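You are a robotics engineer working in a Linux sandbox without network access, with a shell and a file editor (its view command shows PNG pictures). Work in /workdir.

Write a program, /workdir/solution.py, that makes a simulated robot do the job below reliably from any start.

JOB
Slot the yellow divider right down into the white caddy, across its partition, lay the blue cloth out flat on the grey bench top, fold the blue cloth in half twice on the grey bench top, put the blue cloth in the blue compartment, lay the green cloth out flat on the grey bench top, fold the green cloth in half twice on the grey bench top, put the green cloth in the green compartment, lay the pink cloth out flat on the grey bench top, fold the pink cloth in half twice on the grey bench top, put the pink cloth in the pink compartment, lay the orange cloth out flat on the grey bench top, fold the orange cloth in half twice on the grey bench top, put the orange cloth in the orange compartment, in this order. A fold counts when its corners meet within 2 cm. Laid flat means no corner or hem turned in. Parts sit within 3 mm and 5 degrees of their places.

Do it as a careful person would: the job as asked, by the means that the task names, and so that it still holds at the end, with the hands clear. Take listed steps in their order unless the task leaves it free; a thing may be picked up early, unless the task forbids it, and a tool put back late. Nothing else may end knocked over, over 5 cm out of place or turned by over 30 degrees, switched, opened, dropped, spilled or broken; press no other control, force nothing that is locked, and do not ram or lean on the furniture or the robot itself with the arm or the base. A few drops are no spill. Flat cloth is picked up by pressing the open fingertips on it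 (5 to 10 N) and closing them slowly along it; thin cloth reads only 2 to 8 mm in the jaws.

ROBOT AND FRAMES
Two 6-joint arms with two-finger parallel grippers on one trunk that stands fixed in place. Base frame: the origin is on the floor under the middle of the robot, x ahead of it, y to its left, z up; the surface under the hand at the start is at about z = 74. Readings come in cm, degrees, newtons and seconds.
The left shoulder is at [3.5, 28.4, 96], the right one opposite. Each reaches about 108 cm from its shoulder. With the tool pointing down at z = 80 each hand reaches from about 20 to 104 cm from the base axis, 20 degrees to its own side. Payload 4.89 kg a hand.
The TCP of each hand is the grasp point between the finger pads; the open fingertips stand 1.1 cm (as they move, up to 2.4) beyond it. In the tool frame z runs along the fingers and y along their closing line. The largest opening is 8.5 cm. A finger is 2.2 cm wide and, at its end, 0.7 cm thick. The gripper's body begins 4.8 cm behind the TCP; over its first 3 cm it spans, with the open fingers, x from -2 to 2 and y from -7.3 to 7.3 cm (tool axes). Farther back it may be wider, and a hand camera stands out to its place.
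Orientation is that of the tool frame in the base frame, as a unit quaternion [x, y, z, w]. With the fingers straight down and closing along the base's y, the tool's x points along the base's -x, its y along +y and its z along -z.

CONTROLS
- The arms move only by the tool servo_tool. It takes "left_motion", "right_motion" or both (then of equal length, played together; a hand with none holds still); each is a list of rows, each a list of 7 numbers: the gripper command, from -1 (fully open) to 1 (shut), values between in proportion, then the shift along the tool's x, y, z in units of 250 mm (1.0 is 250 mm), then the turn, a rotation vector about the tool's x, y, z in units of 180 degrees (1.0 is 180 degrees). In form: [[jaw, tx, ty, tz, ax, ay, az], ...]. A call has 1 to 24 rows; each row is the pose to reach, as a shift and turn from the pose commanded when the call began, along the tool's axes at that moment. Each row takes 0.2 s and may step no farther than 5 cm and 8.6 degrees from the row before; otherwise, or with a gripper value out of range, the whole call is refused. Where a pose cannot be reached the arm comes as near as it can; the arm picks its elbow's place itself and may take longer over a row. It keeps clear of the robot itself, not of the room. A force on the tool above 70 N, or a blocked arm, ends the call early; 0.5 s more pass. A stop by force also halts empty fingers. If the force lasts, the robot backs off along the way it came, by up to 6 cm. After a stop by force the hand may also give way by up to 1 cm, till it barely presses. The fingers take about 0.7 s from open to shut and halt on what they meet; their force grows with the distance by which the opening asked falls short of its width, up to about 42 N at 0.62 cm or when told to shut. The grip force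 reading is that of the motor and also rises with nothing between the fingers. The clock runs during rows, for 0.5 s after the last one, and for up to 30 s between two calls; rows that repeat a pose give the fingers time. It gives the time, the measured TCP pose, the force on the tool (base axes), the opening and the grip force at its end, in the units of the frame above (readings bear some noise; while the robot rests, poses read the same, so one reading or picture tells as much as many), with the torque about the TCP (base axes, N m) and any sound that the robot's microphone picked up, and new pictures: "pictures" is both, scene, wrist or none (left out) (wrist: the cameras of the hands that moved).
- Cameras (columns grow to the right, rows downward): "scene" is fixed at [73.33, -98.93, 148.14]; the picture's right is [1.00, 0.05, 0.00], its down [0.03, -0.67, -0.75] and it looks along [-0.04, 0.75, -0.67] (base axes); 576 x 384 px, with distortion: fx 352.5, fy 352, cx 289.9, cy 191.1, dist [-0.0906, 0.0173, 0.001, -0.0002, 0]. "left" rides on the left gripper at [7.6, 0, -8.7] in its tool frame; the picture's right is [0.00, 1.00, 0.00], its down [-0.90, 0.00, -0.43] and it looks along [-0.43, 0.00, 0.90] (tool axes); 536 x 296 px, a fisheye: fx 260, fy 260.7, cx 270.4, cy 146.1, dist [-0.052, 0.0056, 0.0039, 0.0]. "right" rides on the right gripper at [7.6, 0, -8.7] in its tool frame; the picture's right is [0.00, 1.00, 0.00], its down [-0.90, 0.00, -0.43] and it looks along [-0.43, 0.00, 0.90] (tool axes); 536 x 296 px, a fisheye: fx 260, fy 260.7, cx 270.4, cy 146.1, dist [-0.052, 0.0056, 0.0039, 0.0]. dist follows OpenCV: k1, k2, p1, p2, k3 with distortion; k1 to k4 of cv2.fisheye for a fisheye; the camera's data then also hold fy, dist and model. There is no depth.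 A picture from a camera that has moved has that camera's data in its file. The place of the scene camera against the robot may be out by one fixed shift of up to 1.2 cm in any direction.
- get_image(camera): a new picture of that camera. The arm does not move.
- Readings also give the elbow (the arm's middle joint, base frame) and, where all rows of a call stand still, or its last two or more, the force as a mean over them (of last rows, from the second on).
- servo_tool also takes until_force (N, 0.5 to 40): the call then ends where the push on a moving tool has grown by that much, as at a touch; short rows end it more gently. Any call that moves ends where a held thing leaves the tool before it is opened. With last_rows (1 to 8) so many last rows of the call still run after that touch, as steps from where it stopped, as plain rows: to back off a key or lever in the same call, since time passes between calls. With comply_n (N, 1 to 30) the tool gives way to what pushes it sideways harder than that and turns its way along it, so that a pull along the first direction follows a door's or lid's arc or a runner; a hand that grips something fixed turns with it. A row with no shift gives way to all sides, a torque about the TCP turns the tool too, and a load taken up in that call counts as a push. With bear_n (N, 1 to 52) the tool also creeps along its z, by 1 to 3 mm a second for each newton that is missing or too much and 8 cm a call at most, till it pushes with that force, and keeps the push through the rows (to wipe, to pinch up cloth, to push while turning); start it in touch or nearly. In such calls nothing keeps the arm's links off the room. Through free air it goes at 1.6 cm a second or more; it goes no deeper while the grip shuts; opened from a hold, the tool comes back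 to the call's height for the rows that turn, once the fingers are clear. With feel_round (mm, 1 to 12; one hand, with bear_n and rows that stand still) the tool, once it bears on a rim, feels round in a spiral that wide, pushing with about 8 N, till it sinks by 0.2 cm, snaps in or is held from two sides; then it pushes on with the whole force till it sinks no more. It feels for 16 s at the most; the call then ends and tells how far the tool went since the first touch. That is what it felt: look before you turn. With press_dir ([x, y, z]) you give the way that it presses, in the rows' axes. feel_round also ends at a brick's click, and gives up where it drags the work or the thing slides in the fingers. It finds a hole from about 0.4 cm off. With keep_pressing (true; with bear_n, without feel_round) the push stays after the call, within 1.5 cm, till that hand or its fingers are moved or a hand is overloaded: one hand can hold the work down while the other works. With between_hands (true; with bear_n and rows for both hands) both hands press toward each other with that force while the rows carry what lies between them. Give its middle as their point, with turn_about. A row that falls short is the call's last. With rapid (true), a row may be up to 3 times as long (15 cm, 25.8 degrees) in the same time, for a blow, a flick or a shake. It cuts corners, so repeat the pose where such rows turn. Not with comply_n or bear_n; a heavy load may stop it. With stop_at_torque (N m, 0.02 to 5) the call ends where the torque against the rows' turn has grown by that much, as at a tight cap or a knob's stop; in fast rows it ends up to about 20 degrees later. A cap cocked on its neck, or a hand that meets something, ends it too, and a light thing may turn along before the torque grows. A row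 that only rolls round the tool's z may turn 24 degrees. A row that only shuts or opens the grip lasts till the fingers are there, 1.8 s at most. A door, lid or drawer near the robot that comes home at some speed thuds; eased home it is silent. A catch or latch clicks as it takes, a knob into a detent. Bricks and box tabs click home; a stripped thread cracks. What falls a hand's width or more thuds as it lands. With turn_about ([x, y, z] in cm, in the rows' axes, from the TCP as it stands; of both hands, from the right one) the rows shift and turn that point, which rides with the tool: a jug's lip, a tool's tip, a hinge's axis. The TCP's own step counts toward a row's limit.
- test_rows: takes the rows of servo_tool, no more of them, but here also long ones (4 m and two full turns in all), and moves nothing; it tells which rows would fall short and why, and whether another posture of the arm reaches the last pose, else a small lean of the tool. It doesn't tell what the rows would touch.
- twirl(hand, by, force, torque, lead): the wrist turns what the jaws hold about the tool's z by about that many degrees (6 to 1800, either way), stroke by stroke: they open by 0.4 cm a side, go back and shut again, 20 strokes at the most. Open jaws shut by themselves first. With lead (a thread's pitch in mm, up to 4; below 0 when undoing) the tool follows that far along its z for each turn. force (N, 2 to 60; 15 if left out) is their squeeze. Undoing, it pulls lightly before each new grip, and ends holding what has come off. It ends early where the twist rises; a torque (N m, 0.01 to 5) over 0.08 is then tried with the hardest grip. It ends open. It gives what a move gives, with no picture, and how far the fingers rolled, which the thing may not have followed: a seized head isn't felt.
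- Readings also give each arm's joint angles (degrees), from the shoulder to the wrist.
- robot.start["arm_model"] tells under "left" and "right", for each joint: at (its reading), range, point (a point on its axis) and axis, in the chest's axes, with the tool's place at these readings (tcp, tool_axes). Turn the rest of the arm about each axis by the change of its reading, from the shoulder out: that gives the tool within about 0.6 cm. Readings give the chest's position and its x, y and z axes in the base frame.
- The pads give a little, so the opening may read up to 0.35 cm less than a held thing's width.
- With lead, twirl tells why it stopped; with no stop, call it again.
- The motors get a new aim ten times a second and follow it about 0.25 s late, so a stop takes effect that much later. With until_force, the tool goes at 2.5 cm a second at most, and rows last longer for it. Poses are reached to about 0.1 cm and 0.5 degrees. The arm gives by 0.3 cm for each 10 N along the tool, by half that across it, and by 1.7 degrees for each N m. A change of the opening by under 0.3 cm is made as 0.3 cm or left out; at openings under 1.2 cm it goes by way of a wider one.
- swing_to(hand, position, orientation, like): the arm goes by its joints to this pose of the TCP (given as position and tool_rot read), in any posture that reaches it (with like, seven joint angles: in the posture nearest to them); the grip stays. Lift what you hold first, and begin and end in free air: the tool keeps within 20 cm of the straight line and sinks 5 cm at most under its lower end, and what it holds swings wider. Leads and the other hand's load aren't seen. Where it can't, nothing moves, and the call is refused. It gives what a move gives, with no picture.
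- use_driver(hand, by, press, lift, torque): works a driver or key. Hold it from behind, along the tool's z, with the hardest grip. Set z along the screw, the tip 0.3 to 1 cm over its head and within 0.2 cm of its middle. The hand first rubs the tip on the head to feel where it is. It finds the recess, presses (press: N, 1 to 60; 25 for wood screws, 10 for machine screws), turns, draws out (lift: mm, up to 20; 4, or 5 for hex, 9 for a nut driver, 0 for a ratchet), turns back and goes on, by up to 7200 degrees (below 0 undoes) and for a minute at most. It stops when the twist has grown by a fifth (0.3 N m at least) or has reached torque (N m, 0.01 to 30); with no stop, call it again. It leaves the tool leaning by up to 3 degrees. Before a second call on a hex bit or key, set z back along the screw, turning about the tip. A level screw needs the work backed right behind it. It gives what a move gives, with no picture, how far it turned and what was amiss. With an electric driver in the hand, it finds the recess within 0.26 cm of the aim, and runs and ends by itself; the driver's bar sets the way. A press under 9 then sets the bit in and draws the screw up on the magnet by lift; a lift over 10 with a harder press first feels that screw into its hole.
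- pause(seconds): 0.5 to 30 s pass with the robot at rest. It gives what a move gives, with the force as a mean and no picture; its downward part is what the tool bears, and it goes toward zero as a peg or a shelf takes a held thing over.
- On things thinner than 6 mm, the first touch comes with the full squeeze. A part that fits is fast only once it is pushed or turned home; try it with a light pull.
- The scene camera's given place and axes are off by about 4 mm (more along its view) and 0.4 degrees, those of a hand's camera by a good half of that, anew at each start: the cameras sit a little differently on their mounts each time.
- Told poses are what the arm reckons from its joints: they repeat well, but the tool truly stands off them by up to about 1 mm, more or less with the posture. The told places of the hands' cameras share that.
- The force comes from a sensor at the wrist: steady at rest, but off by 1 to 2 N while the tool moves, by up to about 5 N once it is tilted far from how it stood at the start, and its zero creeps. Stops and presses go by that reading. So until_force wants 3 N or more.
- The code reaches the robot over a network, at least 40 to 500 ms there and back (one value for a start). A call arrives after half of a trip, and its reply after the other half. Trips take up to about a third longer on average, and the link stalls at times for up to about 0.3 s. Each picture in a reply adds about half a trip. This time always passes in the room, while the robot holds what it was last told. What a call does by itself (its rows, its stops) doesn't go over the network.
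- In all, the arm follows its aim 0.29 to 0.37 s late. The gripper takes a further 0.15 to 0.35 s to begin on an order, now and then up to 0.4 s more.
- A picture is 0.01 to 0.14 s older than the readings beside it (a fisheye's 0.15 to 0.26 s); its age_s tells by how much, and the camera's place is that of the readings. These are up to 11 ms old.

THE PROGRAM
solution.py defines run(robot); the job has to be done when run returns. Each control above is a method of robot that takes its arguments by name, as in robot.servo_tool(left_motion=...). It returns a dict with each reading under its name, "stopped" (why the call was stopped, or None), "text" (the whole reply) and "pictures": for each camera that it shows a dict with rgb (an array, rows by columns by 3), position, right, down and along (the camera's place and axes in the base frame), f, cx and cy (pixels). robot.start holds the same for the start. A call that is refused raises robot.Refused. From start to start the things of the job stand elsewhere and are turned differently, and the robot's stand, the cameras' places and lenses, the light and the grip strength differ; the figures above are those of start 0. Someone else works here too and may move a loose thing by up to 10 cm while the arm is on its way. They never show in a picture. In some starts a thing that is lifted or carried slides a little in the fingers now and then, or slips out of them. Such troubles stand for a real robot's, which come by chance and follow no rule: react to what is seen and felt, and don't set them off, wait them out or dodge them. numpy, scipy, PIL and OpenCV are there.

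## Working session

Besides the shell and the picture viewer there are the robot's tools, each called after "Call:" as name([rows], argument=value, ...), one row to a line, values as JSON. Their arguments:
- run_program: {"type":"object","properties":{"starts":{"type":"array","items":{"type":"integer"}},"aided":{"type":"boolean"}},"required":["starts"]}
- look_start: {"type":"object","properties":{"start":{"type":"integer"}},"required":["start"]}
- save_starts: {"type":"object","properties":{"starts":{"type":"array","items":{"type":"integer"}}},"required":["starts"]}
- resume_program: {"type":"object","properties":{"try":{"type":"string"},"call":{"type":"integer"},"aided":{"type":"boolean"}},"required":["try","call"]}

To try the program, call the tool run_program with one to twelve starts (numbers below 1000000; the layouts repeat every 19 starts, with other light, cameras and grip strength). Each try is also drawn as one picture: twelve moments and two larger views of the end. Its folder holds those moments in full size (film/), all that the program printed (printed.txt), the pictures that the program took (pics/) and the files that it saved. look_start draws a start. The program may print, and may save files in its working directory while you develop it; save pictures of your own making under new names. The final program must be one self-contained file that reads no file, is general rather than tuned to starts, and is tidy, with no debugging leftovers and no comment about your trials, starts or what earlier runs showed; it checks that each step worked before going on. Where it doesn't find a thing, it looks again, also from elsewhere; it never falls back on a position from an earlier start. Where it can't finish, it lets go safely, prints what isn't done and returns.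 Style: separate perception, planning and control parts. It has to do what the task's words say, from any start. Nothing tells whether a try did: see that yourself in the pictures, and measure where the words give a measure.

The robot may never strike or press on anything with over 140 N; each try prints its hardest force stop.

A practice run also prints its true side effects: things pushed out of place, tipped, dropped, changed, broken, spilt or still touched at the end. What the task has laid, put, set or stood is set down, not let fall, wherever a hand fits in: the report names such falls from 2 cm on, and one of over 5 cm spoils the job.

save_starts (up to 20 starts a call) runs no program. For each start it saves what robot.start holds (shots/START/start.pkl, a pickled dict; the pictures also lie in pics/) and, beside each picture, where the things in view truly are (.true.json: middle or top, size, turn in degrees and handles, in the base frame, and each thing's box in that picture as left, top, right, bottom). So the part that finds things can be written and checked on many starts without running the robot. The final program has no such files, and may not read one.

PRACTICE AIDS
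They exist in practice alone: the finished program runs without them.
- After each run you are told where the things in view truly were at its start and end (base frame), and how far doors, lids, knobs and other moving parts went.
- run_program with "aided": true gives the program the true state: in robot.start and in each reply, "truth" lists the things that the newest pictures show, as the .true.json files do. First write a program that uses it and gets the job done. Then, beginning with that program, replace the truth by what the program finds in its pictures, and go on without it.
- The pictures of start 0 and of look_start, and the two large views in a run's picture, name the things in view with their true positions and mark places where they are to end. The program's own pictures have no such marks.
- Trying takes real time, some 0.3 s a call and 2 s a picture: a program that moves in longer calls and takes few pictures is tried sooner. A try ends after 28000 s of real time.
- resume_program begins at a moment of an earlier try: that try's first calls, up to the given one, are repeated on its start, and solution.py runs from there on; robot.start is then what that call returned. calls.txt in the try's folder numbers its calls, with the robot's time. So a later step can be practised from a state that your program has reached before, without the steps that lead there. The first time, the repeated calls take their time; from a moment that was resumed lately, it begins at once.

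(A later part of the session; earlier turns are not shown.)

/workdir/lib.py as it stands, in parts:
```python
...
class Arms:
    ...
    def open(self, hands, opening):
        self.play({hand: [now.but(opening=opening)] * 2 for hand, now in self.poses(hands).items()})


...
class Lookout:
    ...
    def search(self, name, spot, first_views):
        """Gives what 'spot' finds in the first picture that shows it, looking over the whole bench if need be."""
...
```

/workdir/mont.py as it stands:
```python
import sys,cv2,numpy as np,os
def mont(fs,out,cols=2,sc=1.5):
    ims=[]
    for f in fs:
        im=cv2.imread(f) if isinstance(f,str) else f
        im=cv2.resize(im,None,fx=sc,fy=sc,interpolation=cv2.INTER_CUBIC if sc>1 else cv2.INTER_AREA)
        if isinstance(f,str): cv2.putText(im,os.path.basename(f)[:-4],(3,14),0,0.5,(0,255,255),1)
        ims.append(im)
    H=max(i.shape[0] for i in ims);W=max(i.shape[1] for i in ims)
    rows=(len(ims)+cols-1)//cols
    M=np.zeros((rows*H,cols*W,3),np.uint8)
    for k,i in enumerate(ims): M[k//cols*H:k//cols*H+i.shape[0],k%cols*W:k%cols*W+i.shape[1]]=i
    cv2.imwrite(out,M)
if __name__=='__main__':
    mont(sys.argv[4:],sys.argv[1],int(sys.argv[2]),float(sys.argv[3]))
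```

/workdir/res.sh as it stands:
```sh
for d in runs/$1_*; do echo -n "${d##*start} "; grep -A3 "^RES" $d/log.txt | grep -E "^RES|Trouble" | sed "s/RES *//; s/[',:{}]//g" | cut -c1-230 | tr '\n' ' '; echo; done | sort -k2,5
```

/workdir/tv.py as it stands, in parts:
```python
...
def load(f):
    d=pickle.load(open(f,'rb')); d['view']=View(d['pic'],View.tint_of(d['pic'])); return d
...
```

Call:
run_program(starts=[209,210,211,212,213,215,216,218,220,222,226,227], aided=true)

```text
start 209: the program ran to its end; ended at 114 s after 48 calls; force stops 0; side effects: cloth blue is still touched; picture: runs/028_start209/film.png
truly, at the start (base frame, cm): yellow divider middle [64.0, -21.0, 77.2], turned -90.0 degrees; blue cloth middle [54.8, 20.2, 75.8], its own corners [[59.8, 21.9, 74.1], [52.1, 24.3, 74.1], [45.1, 11.2, 74.3], [65.0, 14.9, 74.1]], 36% lying open; grey bench top top [70.0, -12.7, 74.0], turned -90.0 degrees; blue compartment top [55.6, -33.6, 74.4], turned -90.0 degrees; green cloth middle [74.4, 30.7, 75.7], its own corners [[78.0, 31.1, 74.1], [74.8, 24.8, 74.1], [80.7, 28.3, 77.3], [77.4, 41.4, 74.1]], 24% lying open; green compartment top [55.6, -50.4, 74.4], turned -90.0 degrees; pink cloth middle [86.8, 13.5, 75.4], its own corners [[82.6, 21.9, 74.1], [83.2, 12.2, 74.1], [92.4, 2.2, 74.1], [97.4, 11.3, 74.5]], 29% lying open; pink compartment top [72.4, -33.6, 74.4], turned -90.0 degrees; orange cloth middle [86.2, -12.5, 75.5], its own corners [[84.2, -3.5, 74.1], [90.4, -11.4, 74.1], [91.0, -22.7, 74.5], [74.4, -9.6, 74.1]], 38% lying open; orange compartment top [72.4, -50.4, 74.4], turned -90.0 degrees; white cloth caddy middle [64.0, -42.0, 76.0], turned -90.0 degrees; divider stand middle [64.0, -21.0, 75.1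], turned -90.0 degrees
truly, at the end (base frame, cm): yellow divider middle [64.0, -21.0, 77.2], turned -90.0 degrees; blue cloth middle [55.4, 8.4, 80.3], its own corners [[59.1, 12.4, 74.1], [55.7, 12.8, 74.1], [53.6, 12.2, 74.1], [57.9, 13.1, 74.1]], 11% lying open; grey bench top top [70.0, -12.7, 74.0], turned -90.0 degrees; blue compartment top [55.6, -33.6, 74.4], turned -90.0 degrees; green cloth middle [74.4, 30.7, 75.7], its own corners [[78.0, 31.1, 74.1], [74.8, 24.8, 74.1], [80.7, 28.3, 77.3], [77.4, 41.4, 74.1]], 24% lying open; green compartment top [55.6, -50.4, 74.4], turned -90.0 degrees; pink cloth middle [86.8, 13.5, 75.4], its own corners [[82.6, 21.9, 74.1], [83.2, 12.2, 74.1], [92.4, 2.2, 74.1], [97.4, 11.3, 74.5]], 29% lying open; pink compartment top [72.4, -33.6, 74.4], turned -90.0 degrees; orange cloth middle [86.2, -12.5, 75.5], its own corners [[84.2, -3.5, 74.1], [90.4, -11.4, 74.1], [91.0, -22.7, 74.5], [74.4, -9.6, 74.1]], 38% lying open; orange compartment top [72.4, -50.4, 74.4], turned -90.0 degrees; divider stand middle [64.0, -21.0, 75.1], turned -90.0 degrees

start 210: the program ran to its end; ended at 167 s after 67 calls; force stops 0; side effects: none; picture: runs/028_start210/film.png
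truly, at the start (base frame, cm): yellow divider middle [64.0, -16.0, 77.2], turned -90.0 degrees; blue cloth middle [54.8, 25.2, 75.8], its own corners [[59.8, 26.9, 74.1], [52.1, 29.3, 74.1], [45.1, 16.2, 74.3], [65.0, 19.9, 74.1]], 36% lying open; grey bench top top [70.0, -7.7, 74.0], turned -90.0 degrees; blue compartment top [55.6, -28.6, 74.4], turned -90.0 degrees; green cloth middle [74.2, 36.4, 75.7], its own corners [[77.2, 35.9, 74.1], [71.4, 27.7, 76.2], [79.7, 33.1, 78.0], [76.8, 47.6, 74.1]], 25% lying open; green compartment top [55.6, -45.4, 74.4], turned -90.0 degrees; pink cloth middle [90.0, 17.8, 75.4], its own corners [[85.2, 23.8, 74.1], [84.4, 16.0, 74.1], [97.6, 8.1, 74.1], [98.3, 11.3, 74.2]], 26% lying open; pink compartment top [72.4, -28.6, 74.4], turned -90.0 degrees; orange cloth middle [86.2, -7.5, 75.5], its own corners [[84.2, 1.5, 74.1], [90.4, -6.4, 74.1], [91.0, -17.7, 74.5], [74.4, -4.6, 74.1]], 38% lying open; orange compartment top [72.4, -45.4, 74.4], turned -90.0 degrees; divider stand middle [64.0, -16.0, 75.1], turned -90.0 degrees; white cloth caddy middle [64.0, -37.0, 76.0], turned -90.0 degrees
truly, at the end (base frame, cm): yellow divider middle [64.0, -16.0, 77.2], turned -90.0 degrees; blue cloth middle [61.0, 7.4, 74.5], its own corners [[53.7, 11.7, 74.2], [55.5, 14.1, 75.0], [55.4, 14.4, 75.4], [56.2, 13.6, 74.1]], 27% lying open; grey bench top top [70.0, -7.7, 74.0], turned -90.0 degrees; blue compartment top [55.6, -28.6, 74.4], turned -90.0 degrees; green cloth middle [74.2, 36.4, 75.7], its own corners [[77.2, 35.9, 74.1], [71.4, 27.7, 76.2], [79.7, 33.1, 78.0], [76.8, 47.6, 74.1]], 25% lying open; green compartment top [55.6, -45.4, 74.4], turned -90.0 degrees; pink cloth middle [90.0, 17.8, 75.4], its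 own corners [[85.2, 23.8, 74.1], [84.4, 16.1, 74.1], [97.6, 8.1, 74.1], [98.3, 11.3, 74.2]], 26% lying open; pink compartment top [72.4, -28.6, 74.4], turned -90.0 degrees; orange cloth middle [86.2, -7.5, 75.5], its own corners [[84.2, 1.5, 74.1], [90.4, -6.4, 74.1], [91.0, -17.7, 74.5], [74.4, -4.6, 74.1]], 38% lying open; orange compartment top [72.4, -45.4, 74.4], turned -90.0 degrees; divider stand middle [64.0, -16.0, 75.1], turned -90.0 degrees

start 211: the program ran to its end; ended at 166 s after 65 calls; force stops 0; side effects: none; picture: runs/028_start211/film.png
truly, at the start (base frame, cm): yellow divider middle [59.0, -21.0, 77.2], turned -90.0 degrees; blue cloth middle [49.8, 20.2, 75.8], its own corners [[54.8, 21.9, 74.1], [47.1, 24.3, 74.1], [40.1, 11.2, 74.3], [60.0, 14.9, 74.1]], 36% lying open; grey bench top top [65.0, -12.7, 74.0], turned -90.0 degrees; blue compartment top [50.6, -33.6, 74.4], turned -90.0 degrees; green cloth middle [69.5, 30.8, 75.8], its own corners [[71.9, 30.5, 74.1], [69.9, 24.2, 74.3], [74.8, 31.1, 78.0], [73.6, 40.7, 74.1]], 22% lying open; green compartment top [50.6, -50.4, 74.4], turned -90.0 degrees; pink cloth middle [82.7, 11.2, 75.4], its own corners [[78.9, 18.0, 74.1], [79.5, 10.2, 74.1], [89.2, -0.3, 74.1], [80.2, 9.1, 75.0]], 22% lying open; pink compartment top [67.4, -33.6, 74.4], turned -90.0 degrees; orange cloth middle [81.2, -12.5, 75.5], its own corners [[79.2, -3.5, 74.1], [85.4, -11.4, 74.1], [86.0, -22.7, 74.5], [69.4, -9.6, 74.1]], 38% lying open; orange compartment top [67.4, -50.4, 74.4], turned -90.0 degrees; divider stand middle [59.0, -21.0, 75.1], turned -90.0 degrees; white cloth caddy middle [59.0, -42.0, 76.0], turned -90.0 degrees
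truly, at the end (base frame, cm): yellow divider middle [59.0, -21.0, 77.2], turned -90.0 degrees; blue cloth middle [57.6, 6.2, 74.5], its own corners [[48.9, 8.5, 74.1], [49.3, 8.6, 75.1], [51.7, 12.6, 74.3], [54.0, 13.8, 75.1]], 30% lying open; grey bench top top [65.0, -12.7, 74.0], turned -90.0 degrees; blue compartment top [50.6, -33.6, 74.4], turned -90.0 degrees; green cloth middle [69.5, 30.8, 75.8], its own corners [[71.9, 30.5, 74.1], [69.9, 24.2, 74.3], [74.8, 31.1, 78.0], [73.6, 40.7, 74.1]], 22% lying open; green compartment top [50.6, -50.4, 74.4], turned -90.0 degrees; pink cloth middle [82.7, 11.2, 75.4], its own corners [[78.9, 18.0, 74.1], [79.5, 10.2, 74.1], [89.2, -0.3, 74.1], [80.2, 9.1, 75.0]], 22% lying open; pink compartment top [67.4, -33.6, 74.4], turned -90.0 degrees; orange cloth middle [81.2, -12.5, 75.5], its own corners [[79.2, -3.5, 74.1], [85.4, -11.4, 74.1], [86.0, -22.7, 74.5], [69.4, -9.6, 74.1]], 38% lying open; orange compartment top [67.4, -50.4, 74.4], turned -90.0 degrees; divider stand middle [59.0, -21.0, 75.1], turned -90.0 degrees

start 212: the program ran to its end; ended at 169 s after 67 calls; force stops 0; side effects: none; picture: runs/028_start212/film.png
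truly, at the start (base frame, cm): yellow divider middle [49.0, -21.0, 77.2], turned -90.0 degrees; blue cloth middle [39.7, 20.2, 75.8], its own corners [[44.8, 21.9, 74.1], [37.1, 24.3, 74.1], [30.1, 11.2, 74.3], [50.0, 14.9, 74.1]], 36% lying open; grey bench top top [55.0, -12.7, 74.0], turned -90.0 degrees; blue compartment top [40.6, -33.6, 74.4], turned -90.0 degrees; green cloth middle [60.5, 28.4, 75.6], its own corners [[64.4, 20.8, 74.1], [68.2, 32.6, 75.7], [51.0, 37.6, 74.1], [49.9, 19.9, 76.7]], 46% lying open; green compartment top [40.6, -50.4, 74.4], turned -90.0 degrees; pink cloth middle [67.0, 11.4, 75.5], its own corners [[63.3, 19.5, 74.1], [63.6, 12.1, 74.1], [72.3, -0.1, 74.1], [75.3, 4.7, 74.8]], 24% lying open; pink compartment top [57.4, -33.6, 74.4], turned -90.0 degrees; orange cloth middle [71.2, -12.5, 75.5], its own corners [[69.2, -3.4, 74.1], [75.4, -11.4, 74.1], [76.0, -22.7, 74.5], [59.4, -9.6, 74.1]], 38% lying open; orange compartment top [57.4, -50.4, 74.4], turned -90.0 degrees; white cloth caddy middle [49.0, -42.0, 76.0], turned -90.0 degrees; divider stand middle [49.0, -21.0, 75.1], turned -90.0 degrees
truly, at the end (base frame, cm): yellow divider middle [49.0, -21.0, 77.2], turned -90.0 degrees; blue cloth middle [45.5, 0.6, 74.6], its own corners [[37.5, -2.9, 74.7], [49.3, -7.6, 74.1], [50.0, -6.4, 74.1], [39.3, -3.4, 74.4]], 34% lying open; grey bench top top [55.0, -12.7, 74.0], turned -90.0 degrees; blue compartment top [40.6, -33.6, 74.4], turned -90.0 degrees; green cloth middle [60.5, 28.4, 75.6], its own corners [[64.4, 20.8, 74.1], [68.2, 32.6, 75.7], [51.0, 37.6, 74.1], [49.9, 19.9, 76.8]], 46% lying open; green compartment top [40.6, -50.4, 74.4], turned -90.0 degrees; pink cloth middle [67.0, 11.3, 75.3],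 its own corners [[63.3, 19.5, 74.1], [63.6, 12.1, 74.1], [72.2, -0.1, 74.1], [74.6, 3.6, 75.0]], 24% lying open; pink compartment top [57.4, -33.6, 74.4], turned -90.0 degrees; orange cloth middle [71.2, -12.5, 75.5], its own corners [[69.2, -3.3, 74.1], [75.4, -11.4, 74.1], [76.0, -22.7, 74.5], [59.4, -9.6, 74.1]], 38% lying open; orange compartment top [57.4, -50.4, 74.4], turned -90.0 degrees; divider stand middle [49.0, -21.0, 75.1], turned -90.0 degrees

start 213: the program ran to its end; ended at 152 s after 65 calls; force stops 0; side effects: none; picture: runs/028_start213/film.png
truly, at the start (base frame, cm): yellow divider middle [54.0, -21.0, 77.2], turned -90.0 degrees; blue cloth middle [44.7, 20.2, 75.8], its own corners [[49.8, 21.9, 74.1], [42.1, 24.3, 74.1], [35.1, 11.2, 74.3], [55.0, 14.9, 74.1]], 36% lying open; grey bench top top [60.0, -12.7, 74.0], turned -90.0 degrees; blue compartment top [45.6, -33.6, 74.4], turned -90.0 degrees; green cloth middle [64.0, 30.7, 75.8], its own corners [[67.1, 31.2, 74.1], [64.9, 24.2, 74.1], [69.5, 27.5, 77.5], [69.0, 39.3, 74.1]], 23% lying open; green compartment top [45.6, -50.4, 74.4], turned -90.0 degrees; pink cloth middle [78.2, 12.8, 75.4], its own corners [[73.9, 19.5, 74.1], [71.7, 11.4, 74.1], [84.6, 2.1, 74.1], [87.1, 7.4, 74.5]], 29% lying open; pink compartment top [62.4, -33.6, 74.4], turned -90.0 degrees; orange cloth middle [76.2, -12.5, 75.5], its own corners [[74.2, -3.4, 74.1], [80.4, -11.4, 74.1], [81.0, -22.7, 74.5], [64.4, -9.6, 74.1]], 38% lying open; orange compartment top [62.4, -50.4, 74.4], turned -90.0 degrees; white cloth caddy middle [54.0, -42.0, 76.0], turned -90.0 degrees; divider stand middle [54.0, -21.0, 75.1], turned -90.0 degrees
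truly, at the end (base frame, cm): yellow divider middle [54.0, -21.0, 77.2], turned -90.0 degrees; blue cloth middle [52.4, 7.9, 74.7], its own corners [[47.3, 15.0, 74.1], [45.2, 12.5, 74.9], [45.9, 12.8, 75.1], [48.9, 15.3, 74.2]], 28% lying open; grey bench top top [60.0, -12.7, 74.0], turned -90.0 degrees; blue compartment top [45.6, -33.6, 74.4], turned -90.0 degrees; green cloth middle [64.0, 30.7, 75.8], its own corners [[67.1, 31.2, 74.1], [64.9, 24.2, 74.1], [69.5, 27.5, 77.5], [69.0, 39.3, 74.1]], 23% lying open; pink cloth middle [78.3, 12.8, 75.3], its own corners [[73.9, 19.5, 74.1], [71.7, 11.5, 74.1], [84.6, 2.1, 74.1], [87.2, 7.4, 74.5]], 29% lying open; pink compartment top [62.4, -33.6, 74.4], turned -90.0 degrees; orange cloth middle [76.2, -12.5, 75.5], its own corners [[74.2, -3.4, 74.1], [80.4, -11.4, 74.1], [81.0, -22.7, 74.5], [64.4, -9.6, 74.1]], 38% lying open; orange compartment top [62.4, -50.4, 74.4], turned -90.0 degrees; divider stand middle [54.0, -21.0, 75.1], turned -90.0 degrees

start 215: the program ran to its end; ended at 135 s after 51 calls; force stops 0; side effects: cloth blue is still touched; picture: runs/028_start215/film.png
truly, at the start (base frame, cm): yellow divider middle [64.0, -11.0, 77.2], turned -90.0 degrees; blue cloth middle [54.8, 30.2, 75.8], its own corners [[59.8, 31.9, 74.1], [52.1, 34.3, 74.1], [45.1, 21.2, 74.3], [65.0, 24.9, 74.1]], 36% lying open; grey bench top top [70.0, -2.7, 74.0], turned -90.0 degrees; blue compartment top [55.6, -23.6, 74.4], turned -90.0 degrees; green cloth middle [74.6, 41.8, 75.8], its own corners [[77.4, 41.0, 74.1], [74.8, 34.7, 75.9], [80.1, 39.5, 77.0], [76.5, 53.4, 74.1]], 23% lying open; green compartment top [55.6, -40.4, 74.4], turned -90.0 degrees; pink cloth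 middle [87.3, 23.2, 75.5], its own corners [[83.5, 29.7, 74.1], [82.3, 21.4, 74.1], [92.1, 11.0, 74.1], [97.1, 23.5, 74.5]], 30% lying open; pink compartment top [72.4, -23.6, 74.4], turned -90.0 degrees; orange cloth middle [86.2, -2.5, 75.5], its own corners [[84.2, 6.5, 74.1], [90.4, -1.4, 74.1], [91.0, -12.7, 74.5], [74.4, 0.4, 74.1]], 38% lying open; orange compartment top [72.4, -40.4, 74.4], turned -90.0 degrees; divider stand middle [64.0, -11.0, 75.1], turned -90.0 degrees; white cloth caddy middle [64.0, -32.0, 76.0], turned -90.0 degrees
truly, at the end (base frame, cm): yellow divider middle [64.0, -11.0, 77.2], turned -90.0 degrees; blue cloth middle [56.3, 11.2, 74.6], its own corners [[47.1, 14.2, 74.2], [47.3, 13.5, 75.2], [52.9, 19.2, 74.1], [55.0, 20.0, 74.1]], 30% lying open; grey bench top top [70.0, -2.7, 74.0], turned -90.0 degrees; green cloth middle [74.6, 41.8, 75.8], its own corners [[77.4, 41.0, 74.1], [74.8, 34.7, 75.9], [80.1, 39.5, 77.0], [76.5, 53.4, 74.1]], 23% lying open; pink cloth middle [87.3, 23.2, 75.5], its own corners [[83.5, 29.7, 74.1], [82.3, 21.4, 74.1], [92.1, 11.0, 74.1], [97.1, 23.5, 74.5]], 30% lying open; pink compartment top [72.4, -23.6, 74.4], turned -90.0 degrees; orange cloth middle [86.2, -2.5, 75.5], its own corners [[84.2, 6.6, 74.1], [90.4, -1.4, 74.1], [91.0, -12.7, 74.5], [74.4, 0.4, 74.1]], 38% lying open; orange compartment top [72.4, -40.4, 74.4], turned -90.0 degrees; divider stand middle [64.0, -11.0, 75.1], turned -90.0 degrees; white cloth caddy middle [64.0, -32.0, 76.0], turned -90.0 degrees

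start 216: the program ran to its end; ended at 116 s after 48 calls; force stops 0; side effects: cloth blue is still touched; picture: runs/028_start216/film.png
truly, at the start (base frame, cm): yellow divider middle [69.0, -21.0, 77.2], turned -90.0 degrees; blue cloth middle [59.8, 20.2, 75.8], its own corners [[64.8, 21.9, 74.1], [57.1, 24.3, 74.1], [50.1, 11.2, 74.3], [70.0, 14.9, 74.1]], 36% lying open; grey bench top top [75.0, -12.7, 74.0], turned -90.0 degrees; blue compartment top [60.6, -33.6, 74.4], turned -90.0 degrees; green cloth middle [78.9, 31.6, 75.9], its own corners [[82.5, 31.7, 74.1], [79.4, 25.6, 77.6], [84.2, 27.3, 76.5], [82.5, 41.9, 74.1]], 23% lying open; green compartment top [60.6, -50.4, 74.4], turned -90.0 degrees; pink cloth middle [89.5, 9.6, 75.3], its own corners [[85.5, 15.8, 74.3], [85.7, 7.3, 74.1], [94.9, -1.4, 74.1], [100.4, 7.4, 74.3]], 29% lying open; pink compartment top [77.4, -33.6, 74.4], turned -90.0 degrees; orange cloth middle [91.2, -12.5, 75.5], its own corners [[89.2, -3.5, 74.1], [95.4, -11.4, 74.1], [96.0, -22.7, 74.5], [79.4, -9.6, 74.1]], 38% lying open; orange compartment top [77.4, -50.4, 74.4], turned -90.0 degrees; white cloth caddy middle [69.0, -42.0, 76.0], turned -90.0 degrees; divider stand middle [69.0, -21.0, 75.1], turned -90.0 degrees
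truly, at the end (base frame, cm): yellow divider middle [69.0, -21.0, 77.2], turned -90.0 degrees; blue cloth middle [64.6, 3.3, 79.7], its own corners [[67.7, 8.8, 74.1], [60.3, 4.4, 74.1], [60.1, 5.4, 74.1], [67.3, 8.3, 74.3]], 13% lying open; grey bench top top [75.0, -12.7, 74.0], turned -90.0 degrees; blue compartment top [60.6, -33.6, 74.4], turned -90.0 degrees; green cloth middle [78.9, 31.6, 75.9], its own corners [[82.5, 31.7, 74.1], [79.4, 25.6, 77.6], [84.2, 27.3, 76.5], [82.5, 41.9, 74.1]], 23% lying open; green compartment top [60.6, -50.4, 74.4], turned -90.0 degrees; pink cloth middle [89.5, 9.6, 75.3], its own corners [[85.5, 15.8, 74.3], [85.7, 7.3, 74.1], [94.9, -1.4, 74.1], [100.4, 7.4, 74.3]], 29% lying open; pink compartment top [77.4, -33.6, 74.4], turned -90.0 degrees; orange cloth middle [91.2, -12.5, 75.5], its own corners [[89.2, -3.4, 74.1], [95.4, -11.4, 74.1], [96.0, -22.7, 74.5], [79.4, -9.7, 74.1]], 38% lying open; orange compartment top [77.4, -50.4, 74.4], turned -90.0 degrees; divider stand middle [69.0, -21.0, 75.1], turned -90.0 degrees; white cloth caddy middle [69.0, -42.0, 76.0], turned -90.0 degrees

start 218: the program ran to its end; ended at 186 s after 75 calls; force stops 0; side effects: none; picture: runs/028_start218/film.png
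truly, at the start (base frame, cm): yellow divider middle [54.0, -16.0, 77.2], turned -90.0 degrees; blue cloth middle [44.8, 25.2, 75.8], its own corners [[49.8, 26.9, 74.1], [42.1, 29.3, 74.1], [35.1, 16.2, 74.3], [55.0, 19.9, 74.1]], 36% lying open; grey bench top top [60.0, -7.7, 74.0], turned -90.0 degrees; blue compartment top [45.6, -28.6, 74.4], turned -90.0 degrees; green cloth middle [63.8, 36.5, 75.6], its own corners [[67.5, 36.3, 74.1], [65.3, 29.6, 74.3], [69.4, 35.0, 77.9], [67.6, 46.0, 74.1]], 23% lying open; green compartment top [45.6, -45.4, 74.4], turned -90.0 degrees; pink cloth middle [76.7, 16.8, 75.6], its own corners [[73.0, 23.8, 74.1], [71.7, 15.9, 74.1], [82.7, 5.8, 74.1], [85.5, 11.7, 75.4]], 24% lying open; pink compartment top [62.4, -28.6, 74.4], turned -90.0 degrees; orange cloth middle [76.2, -7.5, 75.5], its own corners [[74.2, 1.5, 74.1], [80.4, -6.4, 74.1], [81.0, -17.7, 74.5], [64.4, -4.6, 74.1]], 38% lying open; orange compartment top [62.4, -45.4, 74.4], turned -90.0 degrees; white cloth caddy middle [54.0, -37.0, 76.0], turned -90.0 degrees; divider stand middle [54.0, -16.0, 75.1], turned -90.0 degrees
truly, at the end (base frame, cm): yellow divider middle [54.0, -16.0, 77.2], turned -90.0 degrees; blue cloth middle [53.6, 13.6, 75.0], its own corners [[52.5, 21.0, 74.1], [45.1, 17.2, 74.9], [45.0, 17.1, 75.1], [57.2, 14.7, 74.1]], 29% lying open; grey bench top top [60.0, -7.7, 74.0], turned -90.0 degrees; blue compartment top [45.6, -28.6, 74.4], turned -90.0 degrees; green cloth middle [63.8, 36.5, 75.6], its own corners [[67.5, 36.3, 74.1], [65.3, 29.6, 74.3], [69.4, 35.0, 77.9], [67.6, 46.0, 74.1]], 23% lying open; green compartment top [45.6, -45.4, 74.4], turned -90.0 degrees; pink cloth middle [76.7, 16.9, 75.5], its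 own corners [[73.0, 23.8, 74.1], [71.6, 16.0, 74.1], [82.7, 5.8, 74.1], [85.6, 11.7, 75.3]], 24% lying open; pink compartment top [62.4, -28.6, 74.4], turned -90.0 degrees; orange cloth middle [76.2, -7.5, 75.5], its own corners [[74.2, 1.6, 74.1], [80.4, -6.4, 74.1], [81.0, -17.7, 74.5], [64.4, -4.6, 74.1]], 38% lying open; orange compartment top [62.4, -45.4, 74.4], turned -90.0 degrees; divider stand middle [54.0, -16.0, 75.1], turned -90.0 degrees

start 220: the program ran to its end; ended at 159 s after 66 calls; force stops 0; side effects: none; picture: runs/028_start220/film.png
truly, at the start (base frame, cm): yellow divider middle [64.0, -26.0, 77.2], turned -90.0 degrees; blue cloth middle [54.7, 15.2, 75.8], its own corners [[59.8, 16.9, 74.1], [52.1, 19.4, 74.1], [45.1, 6.2, 74.3], [65.0, 9.9, 74.1]], 36% lying open; grey bench top top [70.0, -17.7, 74.0], turned -90.0 degrees; blue compartment top [55.6, -38.6, 74.4], turned -90.0 degrees; green cloth middle [74.5, 26.7, 75.8], its own corners [[77.3, 26.2, 74.1], [75.3, 19.3, 74.4], [79.8, 23.8, 78.0], [75.1, 38.8, 74.1]], 23% lying open; green compartment top [55.6, -55.4, 74.4], turned -90.0 degrees; pink cloth middle [85.3, 7.6, 75.2], its own corners [[81.3, 14.0, 74.1], [80.4, 6.9, 74.1], [90.2, -4.0, 74.1], [94.1, 2.7, 75.3]], 25% lying open; pink compartment top [72.4, -38.6, 74.4], turned -90.0 degrees; orange cloth middle [86.2, -17.5, 75.5], its own corners [[84.2, -8.4, 74.1], [90.4, -16.4, 74.1], [91.0, -27.7, 74.5], [74.4, -14.6, 74.1]], 38% lying open; orange compartment top [72.4, -55.4, 74.4], turned -90.0 degrees; divider stand middle [64.0, -26.0, 75.1], turned -90.0 degrees; white cloth caddy middle [64.0, -47.0, 76.0], turned -90.0 degrees
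truly, at the end (base frame, cm): yellow divider middle [64.0, -26.0, 77.2], turned -90.0 degrees; blue cloth middle [64.2, 3.8, 75.1], its own corners [[64.7, 11.8, 74.1], [55.0, 8.4, 74.5], [54.7, 8.5, 74.6], [67.4, 10.0, 74.9]], 33% lying open; grey bench top top [70.0, -17.7, 74.0], turned -90.0 degrees; blue compartment top [55.6, -38.6, 74.4], turned -90.0 degrees; green cloth middle [74.5, 26.7, 75.8], its own corners [[77.3, 26.2, 74.1], [75.3, 19.3, 74.4], [79.8, 23.8, 78.0], [75.1, 38.8, 74.1]], 23% lying open; green compartment top [55.6, -55.4, 74.4], turned -90.0 degrees; pink cloth middle [85.3, 7.6, 75.2], its own corners [[81.3, 14.0, 74.1], [80.3, 7.0, 74.1], [90.2, -4.0, 74.1], [94.2, 2.7, 75.2]], 26% lying open; pink compartment top [72.4, -38.6, 74.4], turned -90.0 degrees; orange cloth middle [86.2, -17.5, 75.5], its own corners [[84.2, -8.4, 74.1], [90.4, -16.4, 74.1], [91.0, -27.7, 74.5], [74.4, -14.6, 74.1]], 38% lying open; orange compartment top [72.4, -55.4, 74.4], turned -90.0 degrees; divider stand middle [64.0, -26.0, 75.1], turned -90.0 degrees

start 222: the program ran to its end; ended at 178 s after 67 calls; force stops 0; side effects: none; picture: runs/028_start222/film.png
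truly, at the start (base frame, cm): yellow divider middle [69.0, -16.0, 77.2], turned -90.0 degrees; blue cloth middle [59.7, 25.2, 75.8], its own corners [[64.8, 26.9, 74.1], [57.1, 29.4, 74.1], [50.1, 16.2, 74.3], [70.0, 19.9, 74.1]], 36% lying open; grey bench top top [75.0, -7.7, 74.0], turned -90.0 degrees; blue compartment top [60.6, -28.6, 74.4], turned -90.0 degrees; green cloth middle [78.7, 36.3, 75.7], its own corners [[82.2, 36.0, 74.1], [80.5, 29.7, 74.4], [83.6, 34.7, 79.4], [82.6, 47.0, 74.1]], 27% lying open; green compartment top [60.6, -45.4, 74.4], turned -90.0 degrees; pink cloth middle [92.3, 18.5, 75.3], its own corners [[86.2, 22.8, 74.3], [85.2, 16.6, 74.1], [100.9, 10.0, 74.1], [101.8, 12.9, 74.2]], 27% lying open; pink compartment top [77.4, -28.6, 74.4], turned -90.0 degrees; orange cloth middle [91.2, -7.5, 75.5], its own corners [[89.2, 1.6, 74.1], [95.4, -6.4, 74.1], [96.0, -17.7, 74.5], [79.4, -4.6, 74.1]], 38% lying open; orange compartment top [77.4, -45.4, 74.4], turned -90.0 degrees; white cloth caddy middle [69.0, -37.0, 76.0], turned -90.0 degrees; divider stand middle [69.0, -16.0, 75.1], turned -90.0 degrees
truly, at the end (base frame, cm): yellow divider middle [69.0, -16.0, 77.2], turned -90.0 degrees; blue cloth middle [63.8, 2.7, 74.6], its own corners [[54.2, 2.3, 74.1], [54.3, 2.6, 75.0], [57.5, 9.2, 74.3], [61.1, 11.4, 74.3]], 31% lying open; grey bench top top [75.0, -7.7, 74.0], turned -90.0 degrees; blue compartment top [60.6, -28.6, 74.4], turned -90.0 degrees; green cloth middle [78.7, 36.3, 75.7], its own corners [[82.2, 36.0, 74.1], [80.5, 29.7, 74.4], [83.6, 34.7, 79.4], [82.6, 47.0, 74.1]], 27% lying open; green compartment top [60.6, -45.4, 74.4], turned -90.0 degrees; pink cloth middle [92.3, 18.5, 75.3], its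 own corners [[86.2, 22.8, 74.3], [85.2, 16.6, 74.1], [100.9, 10.0, 74.1], [101.8, 12.9, 74.2]], 27% lying open; pink compartment top [77.4, -28.6, 74.4], turned -90.0 degrees; orange cloth middle [91.2, -7.5, 75.5], its own corners [[89.2, 1.6, 74.1], [95.4, -6.4, 74.1], [96.0, -17.7, 74.5], [79.4, -4.6, 74.1]], 38% lying open; orange compartment top [77.4, -45.4, 74.4], turned -90.0 degrees; divider stand middle [69.0, -16.0, 75.1], turned -90.0 degrees

start 226: the program ran to its end; ended at 184 s after 75 calls; force stops 0; side effects: none; picture: runs/028_start226/film.png
truly, at the start (base frame, cm): yellow divider middle [54.0, -26.0, 77.2], turned -90.0 degrees; blue cloth middle [44.8, 15.2, 75.8], its own corners [[49.8, 16.9, 74.1], [42.1, 19.3, 74.1], [35.1, 6.2, 74.3], [55.0, 9.9, 74.1]], 36% lying open; grey bench top top [60.0, -17.7, 74.0], turned -90.0 degrees; blue compartment top [45.6, -38.6, 74.4], turned -90.0 degrees; green cloth middle [70.9, 23.4, 75.6], its own corners [[75.9, 22.5, 74.1], [68.7, 16.3, 74.1], [75.5, 20.4, 76.1], [79.1, 30.3, 74.1]], 25% lying open; green compartment top [45.6, -55.4, 74.4], turned -90.0 degrees; pink cloth middle [74.9, 4.0, 75.2], its own corners [[70.5, 10.0, 74.2], [66.8, 4.4, 74.1], [80.3, -7.6, 74.3], [82.1, -4.0, 74.2]], 28% lying open; pink compartment top [62.4, -38.6, 74.4], turned -90.0 degrees; orange cloth middle [76.2, -17.5, 75.5], its own corners [[74.2, -8.5, 74.1], [80.4, -16.4, 74.1], [81.0, -27.7, 74.5], [64.4, -14.6, 74.1]], 38% lying open; orange compartment top [62.4, -55.4, 74.4], turned -90.0 degrees; white cloth caddy middle [54.0, -47.0, 76.0], turned -90.0 degrees; divider stand middle [54.0, -26.0, 75.1], turned -90.0 degrees
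truly, at the end (base frame, cm): yellow divider middle [54.0, -26.0, 77.2], turned -90.0 degrees; blue cloth middle [51.5, 2.0, 74.8], its own corners [[45.8, -5.5, 74.1], [46.0, -3.1, 74.1], [48.5, -0.5, 74.1], [45.8, -5.0, 75.4]], 27% lying open; grey bench top top [60.0, -17.7, 74.0], turned -90.0 degrees; blue compartment top [45.6, -38.6, 74.4], turned -90.0 degrees; green cloth middle [70.9, 23.4, 75.6], its own corners [[75.9, 22.4, 74.1], [68.7, 16.3, 74.1], [75.5, 20.5, 76.1], [79.1, 30.3, 74.1]], 25% lying open; green compartment top [45.6, -55.4, 74.4], turned -90.0 degrees; pink cloth middle [74.9, 4.0, 75.1], its own corners [[70.5, 10.0, 74.2], [66.8, 4.4, 74.1], [80.3, -7.6, 74.3], [82.1, -4.0, 74.2]], 28% lying open; pink compartment top [62.4, -38.6, 74.4], turned -90.0 degrees; orange cloth middle [76.2, -17.5, 75.5], its own corners [[74.2, -8.5, 74.1], [80.4, -16.4, 74.1], [81.0, -27.7, 74.5], [64.4, -14.6, 74.1]], 38% lying open; orange compartment top [62.4, -55.4, 74.4], turned -90.0 degrees; divider stand middle [54.0, -26.0, 75.1], turned -90.0 degrees

start 227: the program ran to its end; ended at 164 s after 72 calls; force stops 0; side effects: none; picture: runs/028_start227/film.png
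truly, at the start (base frame, cm): yellow divider middle [69.0, -31.0, 77.2], turned -90.0 degrees; blue cloth middle [59.8, 10.2, 75.8], its own corners [[64.8, 11.9, 74.1], [57.1, 14.4, 74.1], [50.1, 1.2, 74.3], [70.0, 4.9, 74.1]], 36% lying open; grey bench top top [75.0, -22.7, 74.0], turned -90.0 degrees; blue compartment top [60.6, -43.6, 74.4], turned -90.0 degrees; green cloth middle [78.9, 21.3, 75.7], its own corners [[82.6, 21.0, 74.1], [79.7, 14.3, 74.1], [84.7, 22.3, 79.0], [82.0, 32.5, 74.1]], 26% lying open; green compartment top [60.6, -60.4, 74.4], turned -90.0 degrees; pink cloth middle [90.8, 3.2, 75.5], its own corners [[84.7, 9.0, 74.5], [80.3, 3.9, 74.1], [98.4, -5.8, 74.1], [101.1, 4.2, 74.3]], 35% lying open; pink compartment top [77.4, -43.6, 74.4], turned -90.0 degrees; orange cloth middle [91.2, -22.5, 75.5], its own corners [[89.2, -13.4, 74.1], [95.4, -21.4, 74.1], [96.0, -32.7, 74.5], [79.5, -19.6, 74.1]], 38% lying open; orange compartment top [77.4, -60.4, 74.4], turned -90.0 degrees; divider stand middle [69.0, -31.0, 75.1], turned -90.0 degrees; white cloth caddy middle [69.0, -52.0, 76.0], turned -90.0 degrees
truly, at the end (base frame, cm): yellow divider middle [69.0, -31.0, 77.2], turned -90.0 degrees; blue cloth middle [62.5, -2.3, 75.0], its own corners [[59.2, -6.9, 74.4], [61.7, -5.3, 74.1], [62.8, -8.0, 74.1], [66.5, -10.2, 74.2]], 29% lying open; grey bench top top [75.0, -22.7, 74.0], turned -90.0 degrees; blue compartment top [60.6, -43.6, 74.4], turned -90.0 degrees; green cloth middle [78.9, 21.3, 75.7], its own corners [[82.6, 21.0, 74.1], [79.7, 14.3, 74.1], [84.7, 22.3, 79.0], [82.0, 32.5, 74.1]], 26% lying open; green compartment top [60.6, -60.4, 74.4], turned -90.0 degrees; pink cloth middle [90.7, 3.2, 75.4],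 its own corners [[84.7, 9.0, 74.5], [79.9, 4.1, 74.1], [98.4, -5.8, 74.1], [101.1, 4.2, 74.3]], 35% lying open; pink compartment top [77.4, -43.6, 74.4], turned -90.0 degrees; orange cloth middle [91.2, -22.5, 75.5], its own corners [[89.2, -13.4, 74.1], [95.4, -21.4, 74.1], [96.0, -32.7, 74.5], [79.5, -19.6, 74.1]], 38% lying open; orange compartment top [77.4, -60.4, 74.4], turned -90.0 degrees; divider stand middle [69.0, -31.0, 75.1], turned -90.0 degrees
```

```bash
cd /workdir && ./res.sh 028
```

```text
215 ed in row 15 (right hand) the held thing left the tool; the commanded pose is now the measured one  
216 pped in row 5 (left hand) the held thing left the tool; the commanded pose is now the measured one  
209 pped in row 8 (left hand) the held thing left the tool; the commanded pose is now the measured one  
211 w 4.6 gap 0.7 46 p1.04/.71 l1.04/.65 h1.04/.65 g 15.6 len [12.9 12.6 12.8 12.3] drawn [11.1 10.9 11.3 10.5] hang [11.6 14.5 15.4 10.2] MAX 8.2 long[2.9 3.3 -1.7] lat[-5.5 -5.0 1.3] z[0.2 1.3 0.2 1.0] E6.4 B [0.41] MAX 7.4 long[1.3 1.7 -1.9] lat[-4.5 -4.7 1.7] z[0.3 1.1 0.1 1.1] 
220 w 4.6 gap 0.7 47 p.97/.92 l.60/.87 h.53/.71 g 3.9 len [12.8 12.8 12.8 11.9] drawn [11.2 11.0 11.2 10.2] hang [11.4 12.0 12.2 8.1] MAX 3.1 long[0.1 0.1 -2.8] lat[-0.4 -0.1 0.7] z[0.8 0.7 0.1 0.1] E0.4 B [0.21] MAX 12.8 long[-0.3 -10.2 -12.8] lat[-0.1 2.8 0.8] z[0.6 0.5 0.1 0.9] 
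227 w 4.6 gap 0.7 49 p1.01/.63 l1.01/.61 h1.01/.61 g 18.2 len [12.1 12.8 12.7 13.1] drawn [10.4 11.2 11.1 11.4] hang [9.6 10.9 10.9 10.1] MAX 22.9 long[15.0 15.4 -5.0] lat[-2.6 -4.9 5.4] z[0.2 -1.2 -2.1 0.7] E12.9 B [0.17] MAX 8.0 long[5.3 2.4 2.5] lat[-6.0 -6.4 -3.5] z[0.2 0.4 0.1 0.1] 
210 w 5.3 gap 0 48 p.52/.75 l.35/.67 h.35/.32 g 20.7 len [12.8 12.6 12.8 12.3] drawn [10.5 10.3 10.2 9.6] hang [10.2 10.5 12.9 10.0] MAX 3.7 long[-0.1 1.6 -0.9] lat[-0.4 -3.3 -0.6] z[1.5 1.0 0.1 0.1] E2.3 B [0.41] MAX 3.2 long[-0.1 1.5 -0.8] lat[-0.3 -2.8 -0.8] z[1.4 1.0 0.2 0.1] 
213 w 5.3 gap 0 46 p.36/.36 l.36/.36 h.36/.36 g 27.0 len [11.9 12.4 12.9 12.2] drawn [9.7 10.4 10.4 9.7] hang [9.4 11.1 10.7 9.5] MAX 2.4 long[0.9 -0.4 -0.7] lat[-0.7 1.1 1.1] z[1.4 1.4 0.4 0.2] E0.9 B [0.24] MAX 4.6 long[0.7 -1.3 -2.9] lat[-0.3 2.2 2.6] z[1.1 0.9 0.1 0.2] 
218 w 5.3 gap 0 51 p.72/.56 l.32/.52 h.28/.52 g 26.8 len [12.9 12.7 12.8 12.2] drawn [10.7 10.5 10.6 9.9] hang [10.4 10.8 11.5 9.7] MAX 2.8 long[0.1 -0.6 -2.1] lat[-0.3 0.9 1.4] z[1.1 1.0 0.1 0.1] E1.4 B [0.2] MAX 12.4 long[-0.1 -7.4 -12.2] lat[0.1 4.0 -2.2] z[1.1 0.9 0.1 0.1] 
226 w 5.3 gap 0 56 p.44/.41 l.44/.41 h.44/.41 g 39.5 len [12.6 12.8 12.7 12.6] drawn [10.0 10.1 10.1 10.0] hang [9.8 10.3 10.4 10.0] MAX 2.6 long[-0.4 -0.4 -0.9] lat[1.5 -1.1 -0.5] z[0.9 0.3 0.1 0.1] E1.5 B [0.3] MAX 5.7 long[-0.0 -0.0 -2.2] lat[0.5 -1.9 -4.7] z[1.4 0.1 0.1 0.1] 
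212 w 5.3 gap 0.7 46 p.55/.59 l.48/.55 h.48/.55 g 1.8 len [12.4 12.9 12.7 12.6] drawn [10.1 10.7 10.4 10.3] hang [10.2 12.9 10.4 10.0] MAX 4.0 long[2.2 -0.7 -0.9] lat[-1.9 0.1 0.6] z[0.5 0.4 0.4 0.3] E1.7 B [0.2] MAX 13.0 long[1.7 -9.3 -10.2] lat[-0.8 5.6 4.5] z[0.4 0.7 0.1 0.1] 
222 w 5.3 gap 0.7 48 p1.04/1.08 l1.04/1.04 h1.04/1.01 g 15.4 len [12.9 12.7 12.8 12.3] drawn [11.0 10.7 11.2 10.2] hang [11.3 15.0 15.5 10.1] MAX 10.0 long[3.8 3.9 -1.6] lat[-8.2 -8.6 -0.2] z[0.6 0.9 0.1 0.1] E7.5 B [0.29] MAX 11.4 long[3.0 3.1 -3.5] lat[-6.7 -7.0 2.3] z[0.3 1.0 0.1 0.3] 
```

```bash
cd /workdir; cat > zz.py <<'EOF'
import sys,pickle,glob,cv2,re,numpy as np
from mont import mont
T=[]
for a in sys.argv[1:]:
    d='runs/'+a.replace('_','_start'); l=[x for x in open(d+'/log.txt') if x.startswith('RES {')][0]; n=int(re.search(r'\} (\d+) ',l).group(1))
    fs=sorted(glob.glob(d+'/v*.pkl')); i=fs.index(f'{d}/v{n:04d}.pkl')
    for f in (fs[i] if a[:3]=='028' else fs[i-1], fs[i+1]):
        im=pickle.load(open(f,'rb'))['pic']['rgb'][135:235,205:335,::-1].astype(float); im=(255*(im/np.percentile(im,99.5)).clip(0,1)**0.55).astype(np.uint8)
        im=cv2.resize(im,None,fx=2.9,fy=2.9,interpolation=cv2.INTER_CUBIC); cv2.putText(im,a,(2,12),0,0.45,(0,0,255),1); T.append(im)
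mont(T,'v/a.png',4,1)
EOF
PYTHONPATH=.:$PYTHONPATH python3 zz.py 028_210 028_212 025_227 025_220 025_218 028_226
```

```text
(no output)
```

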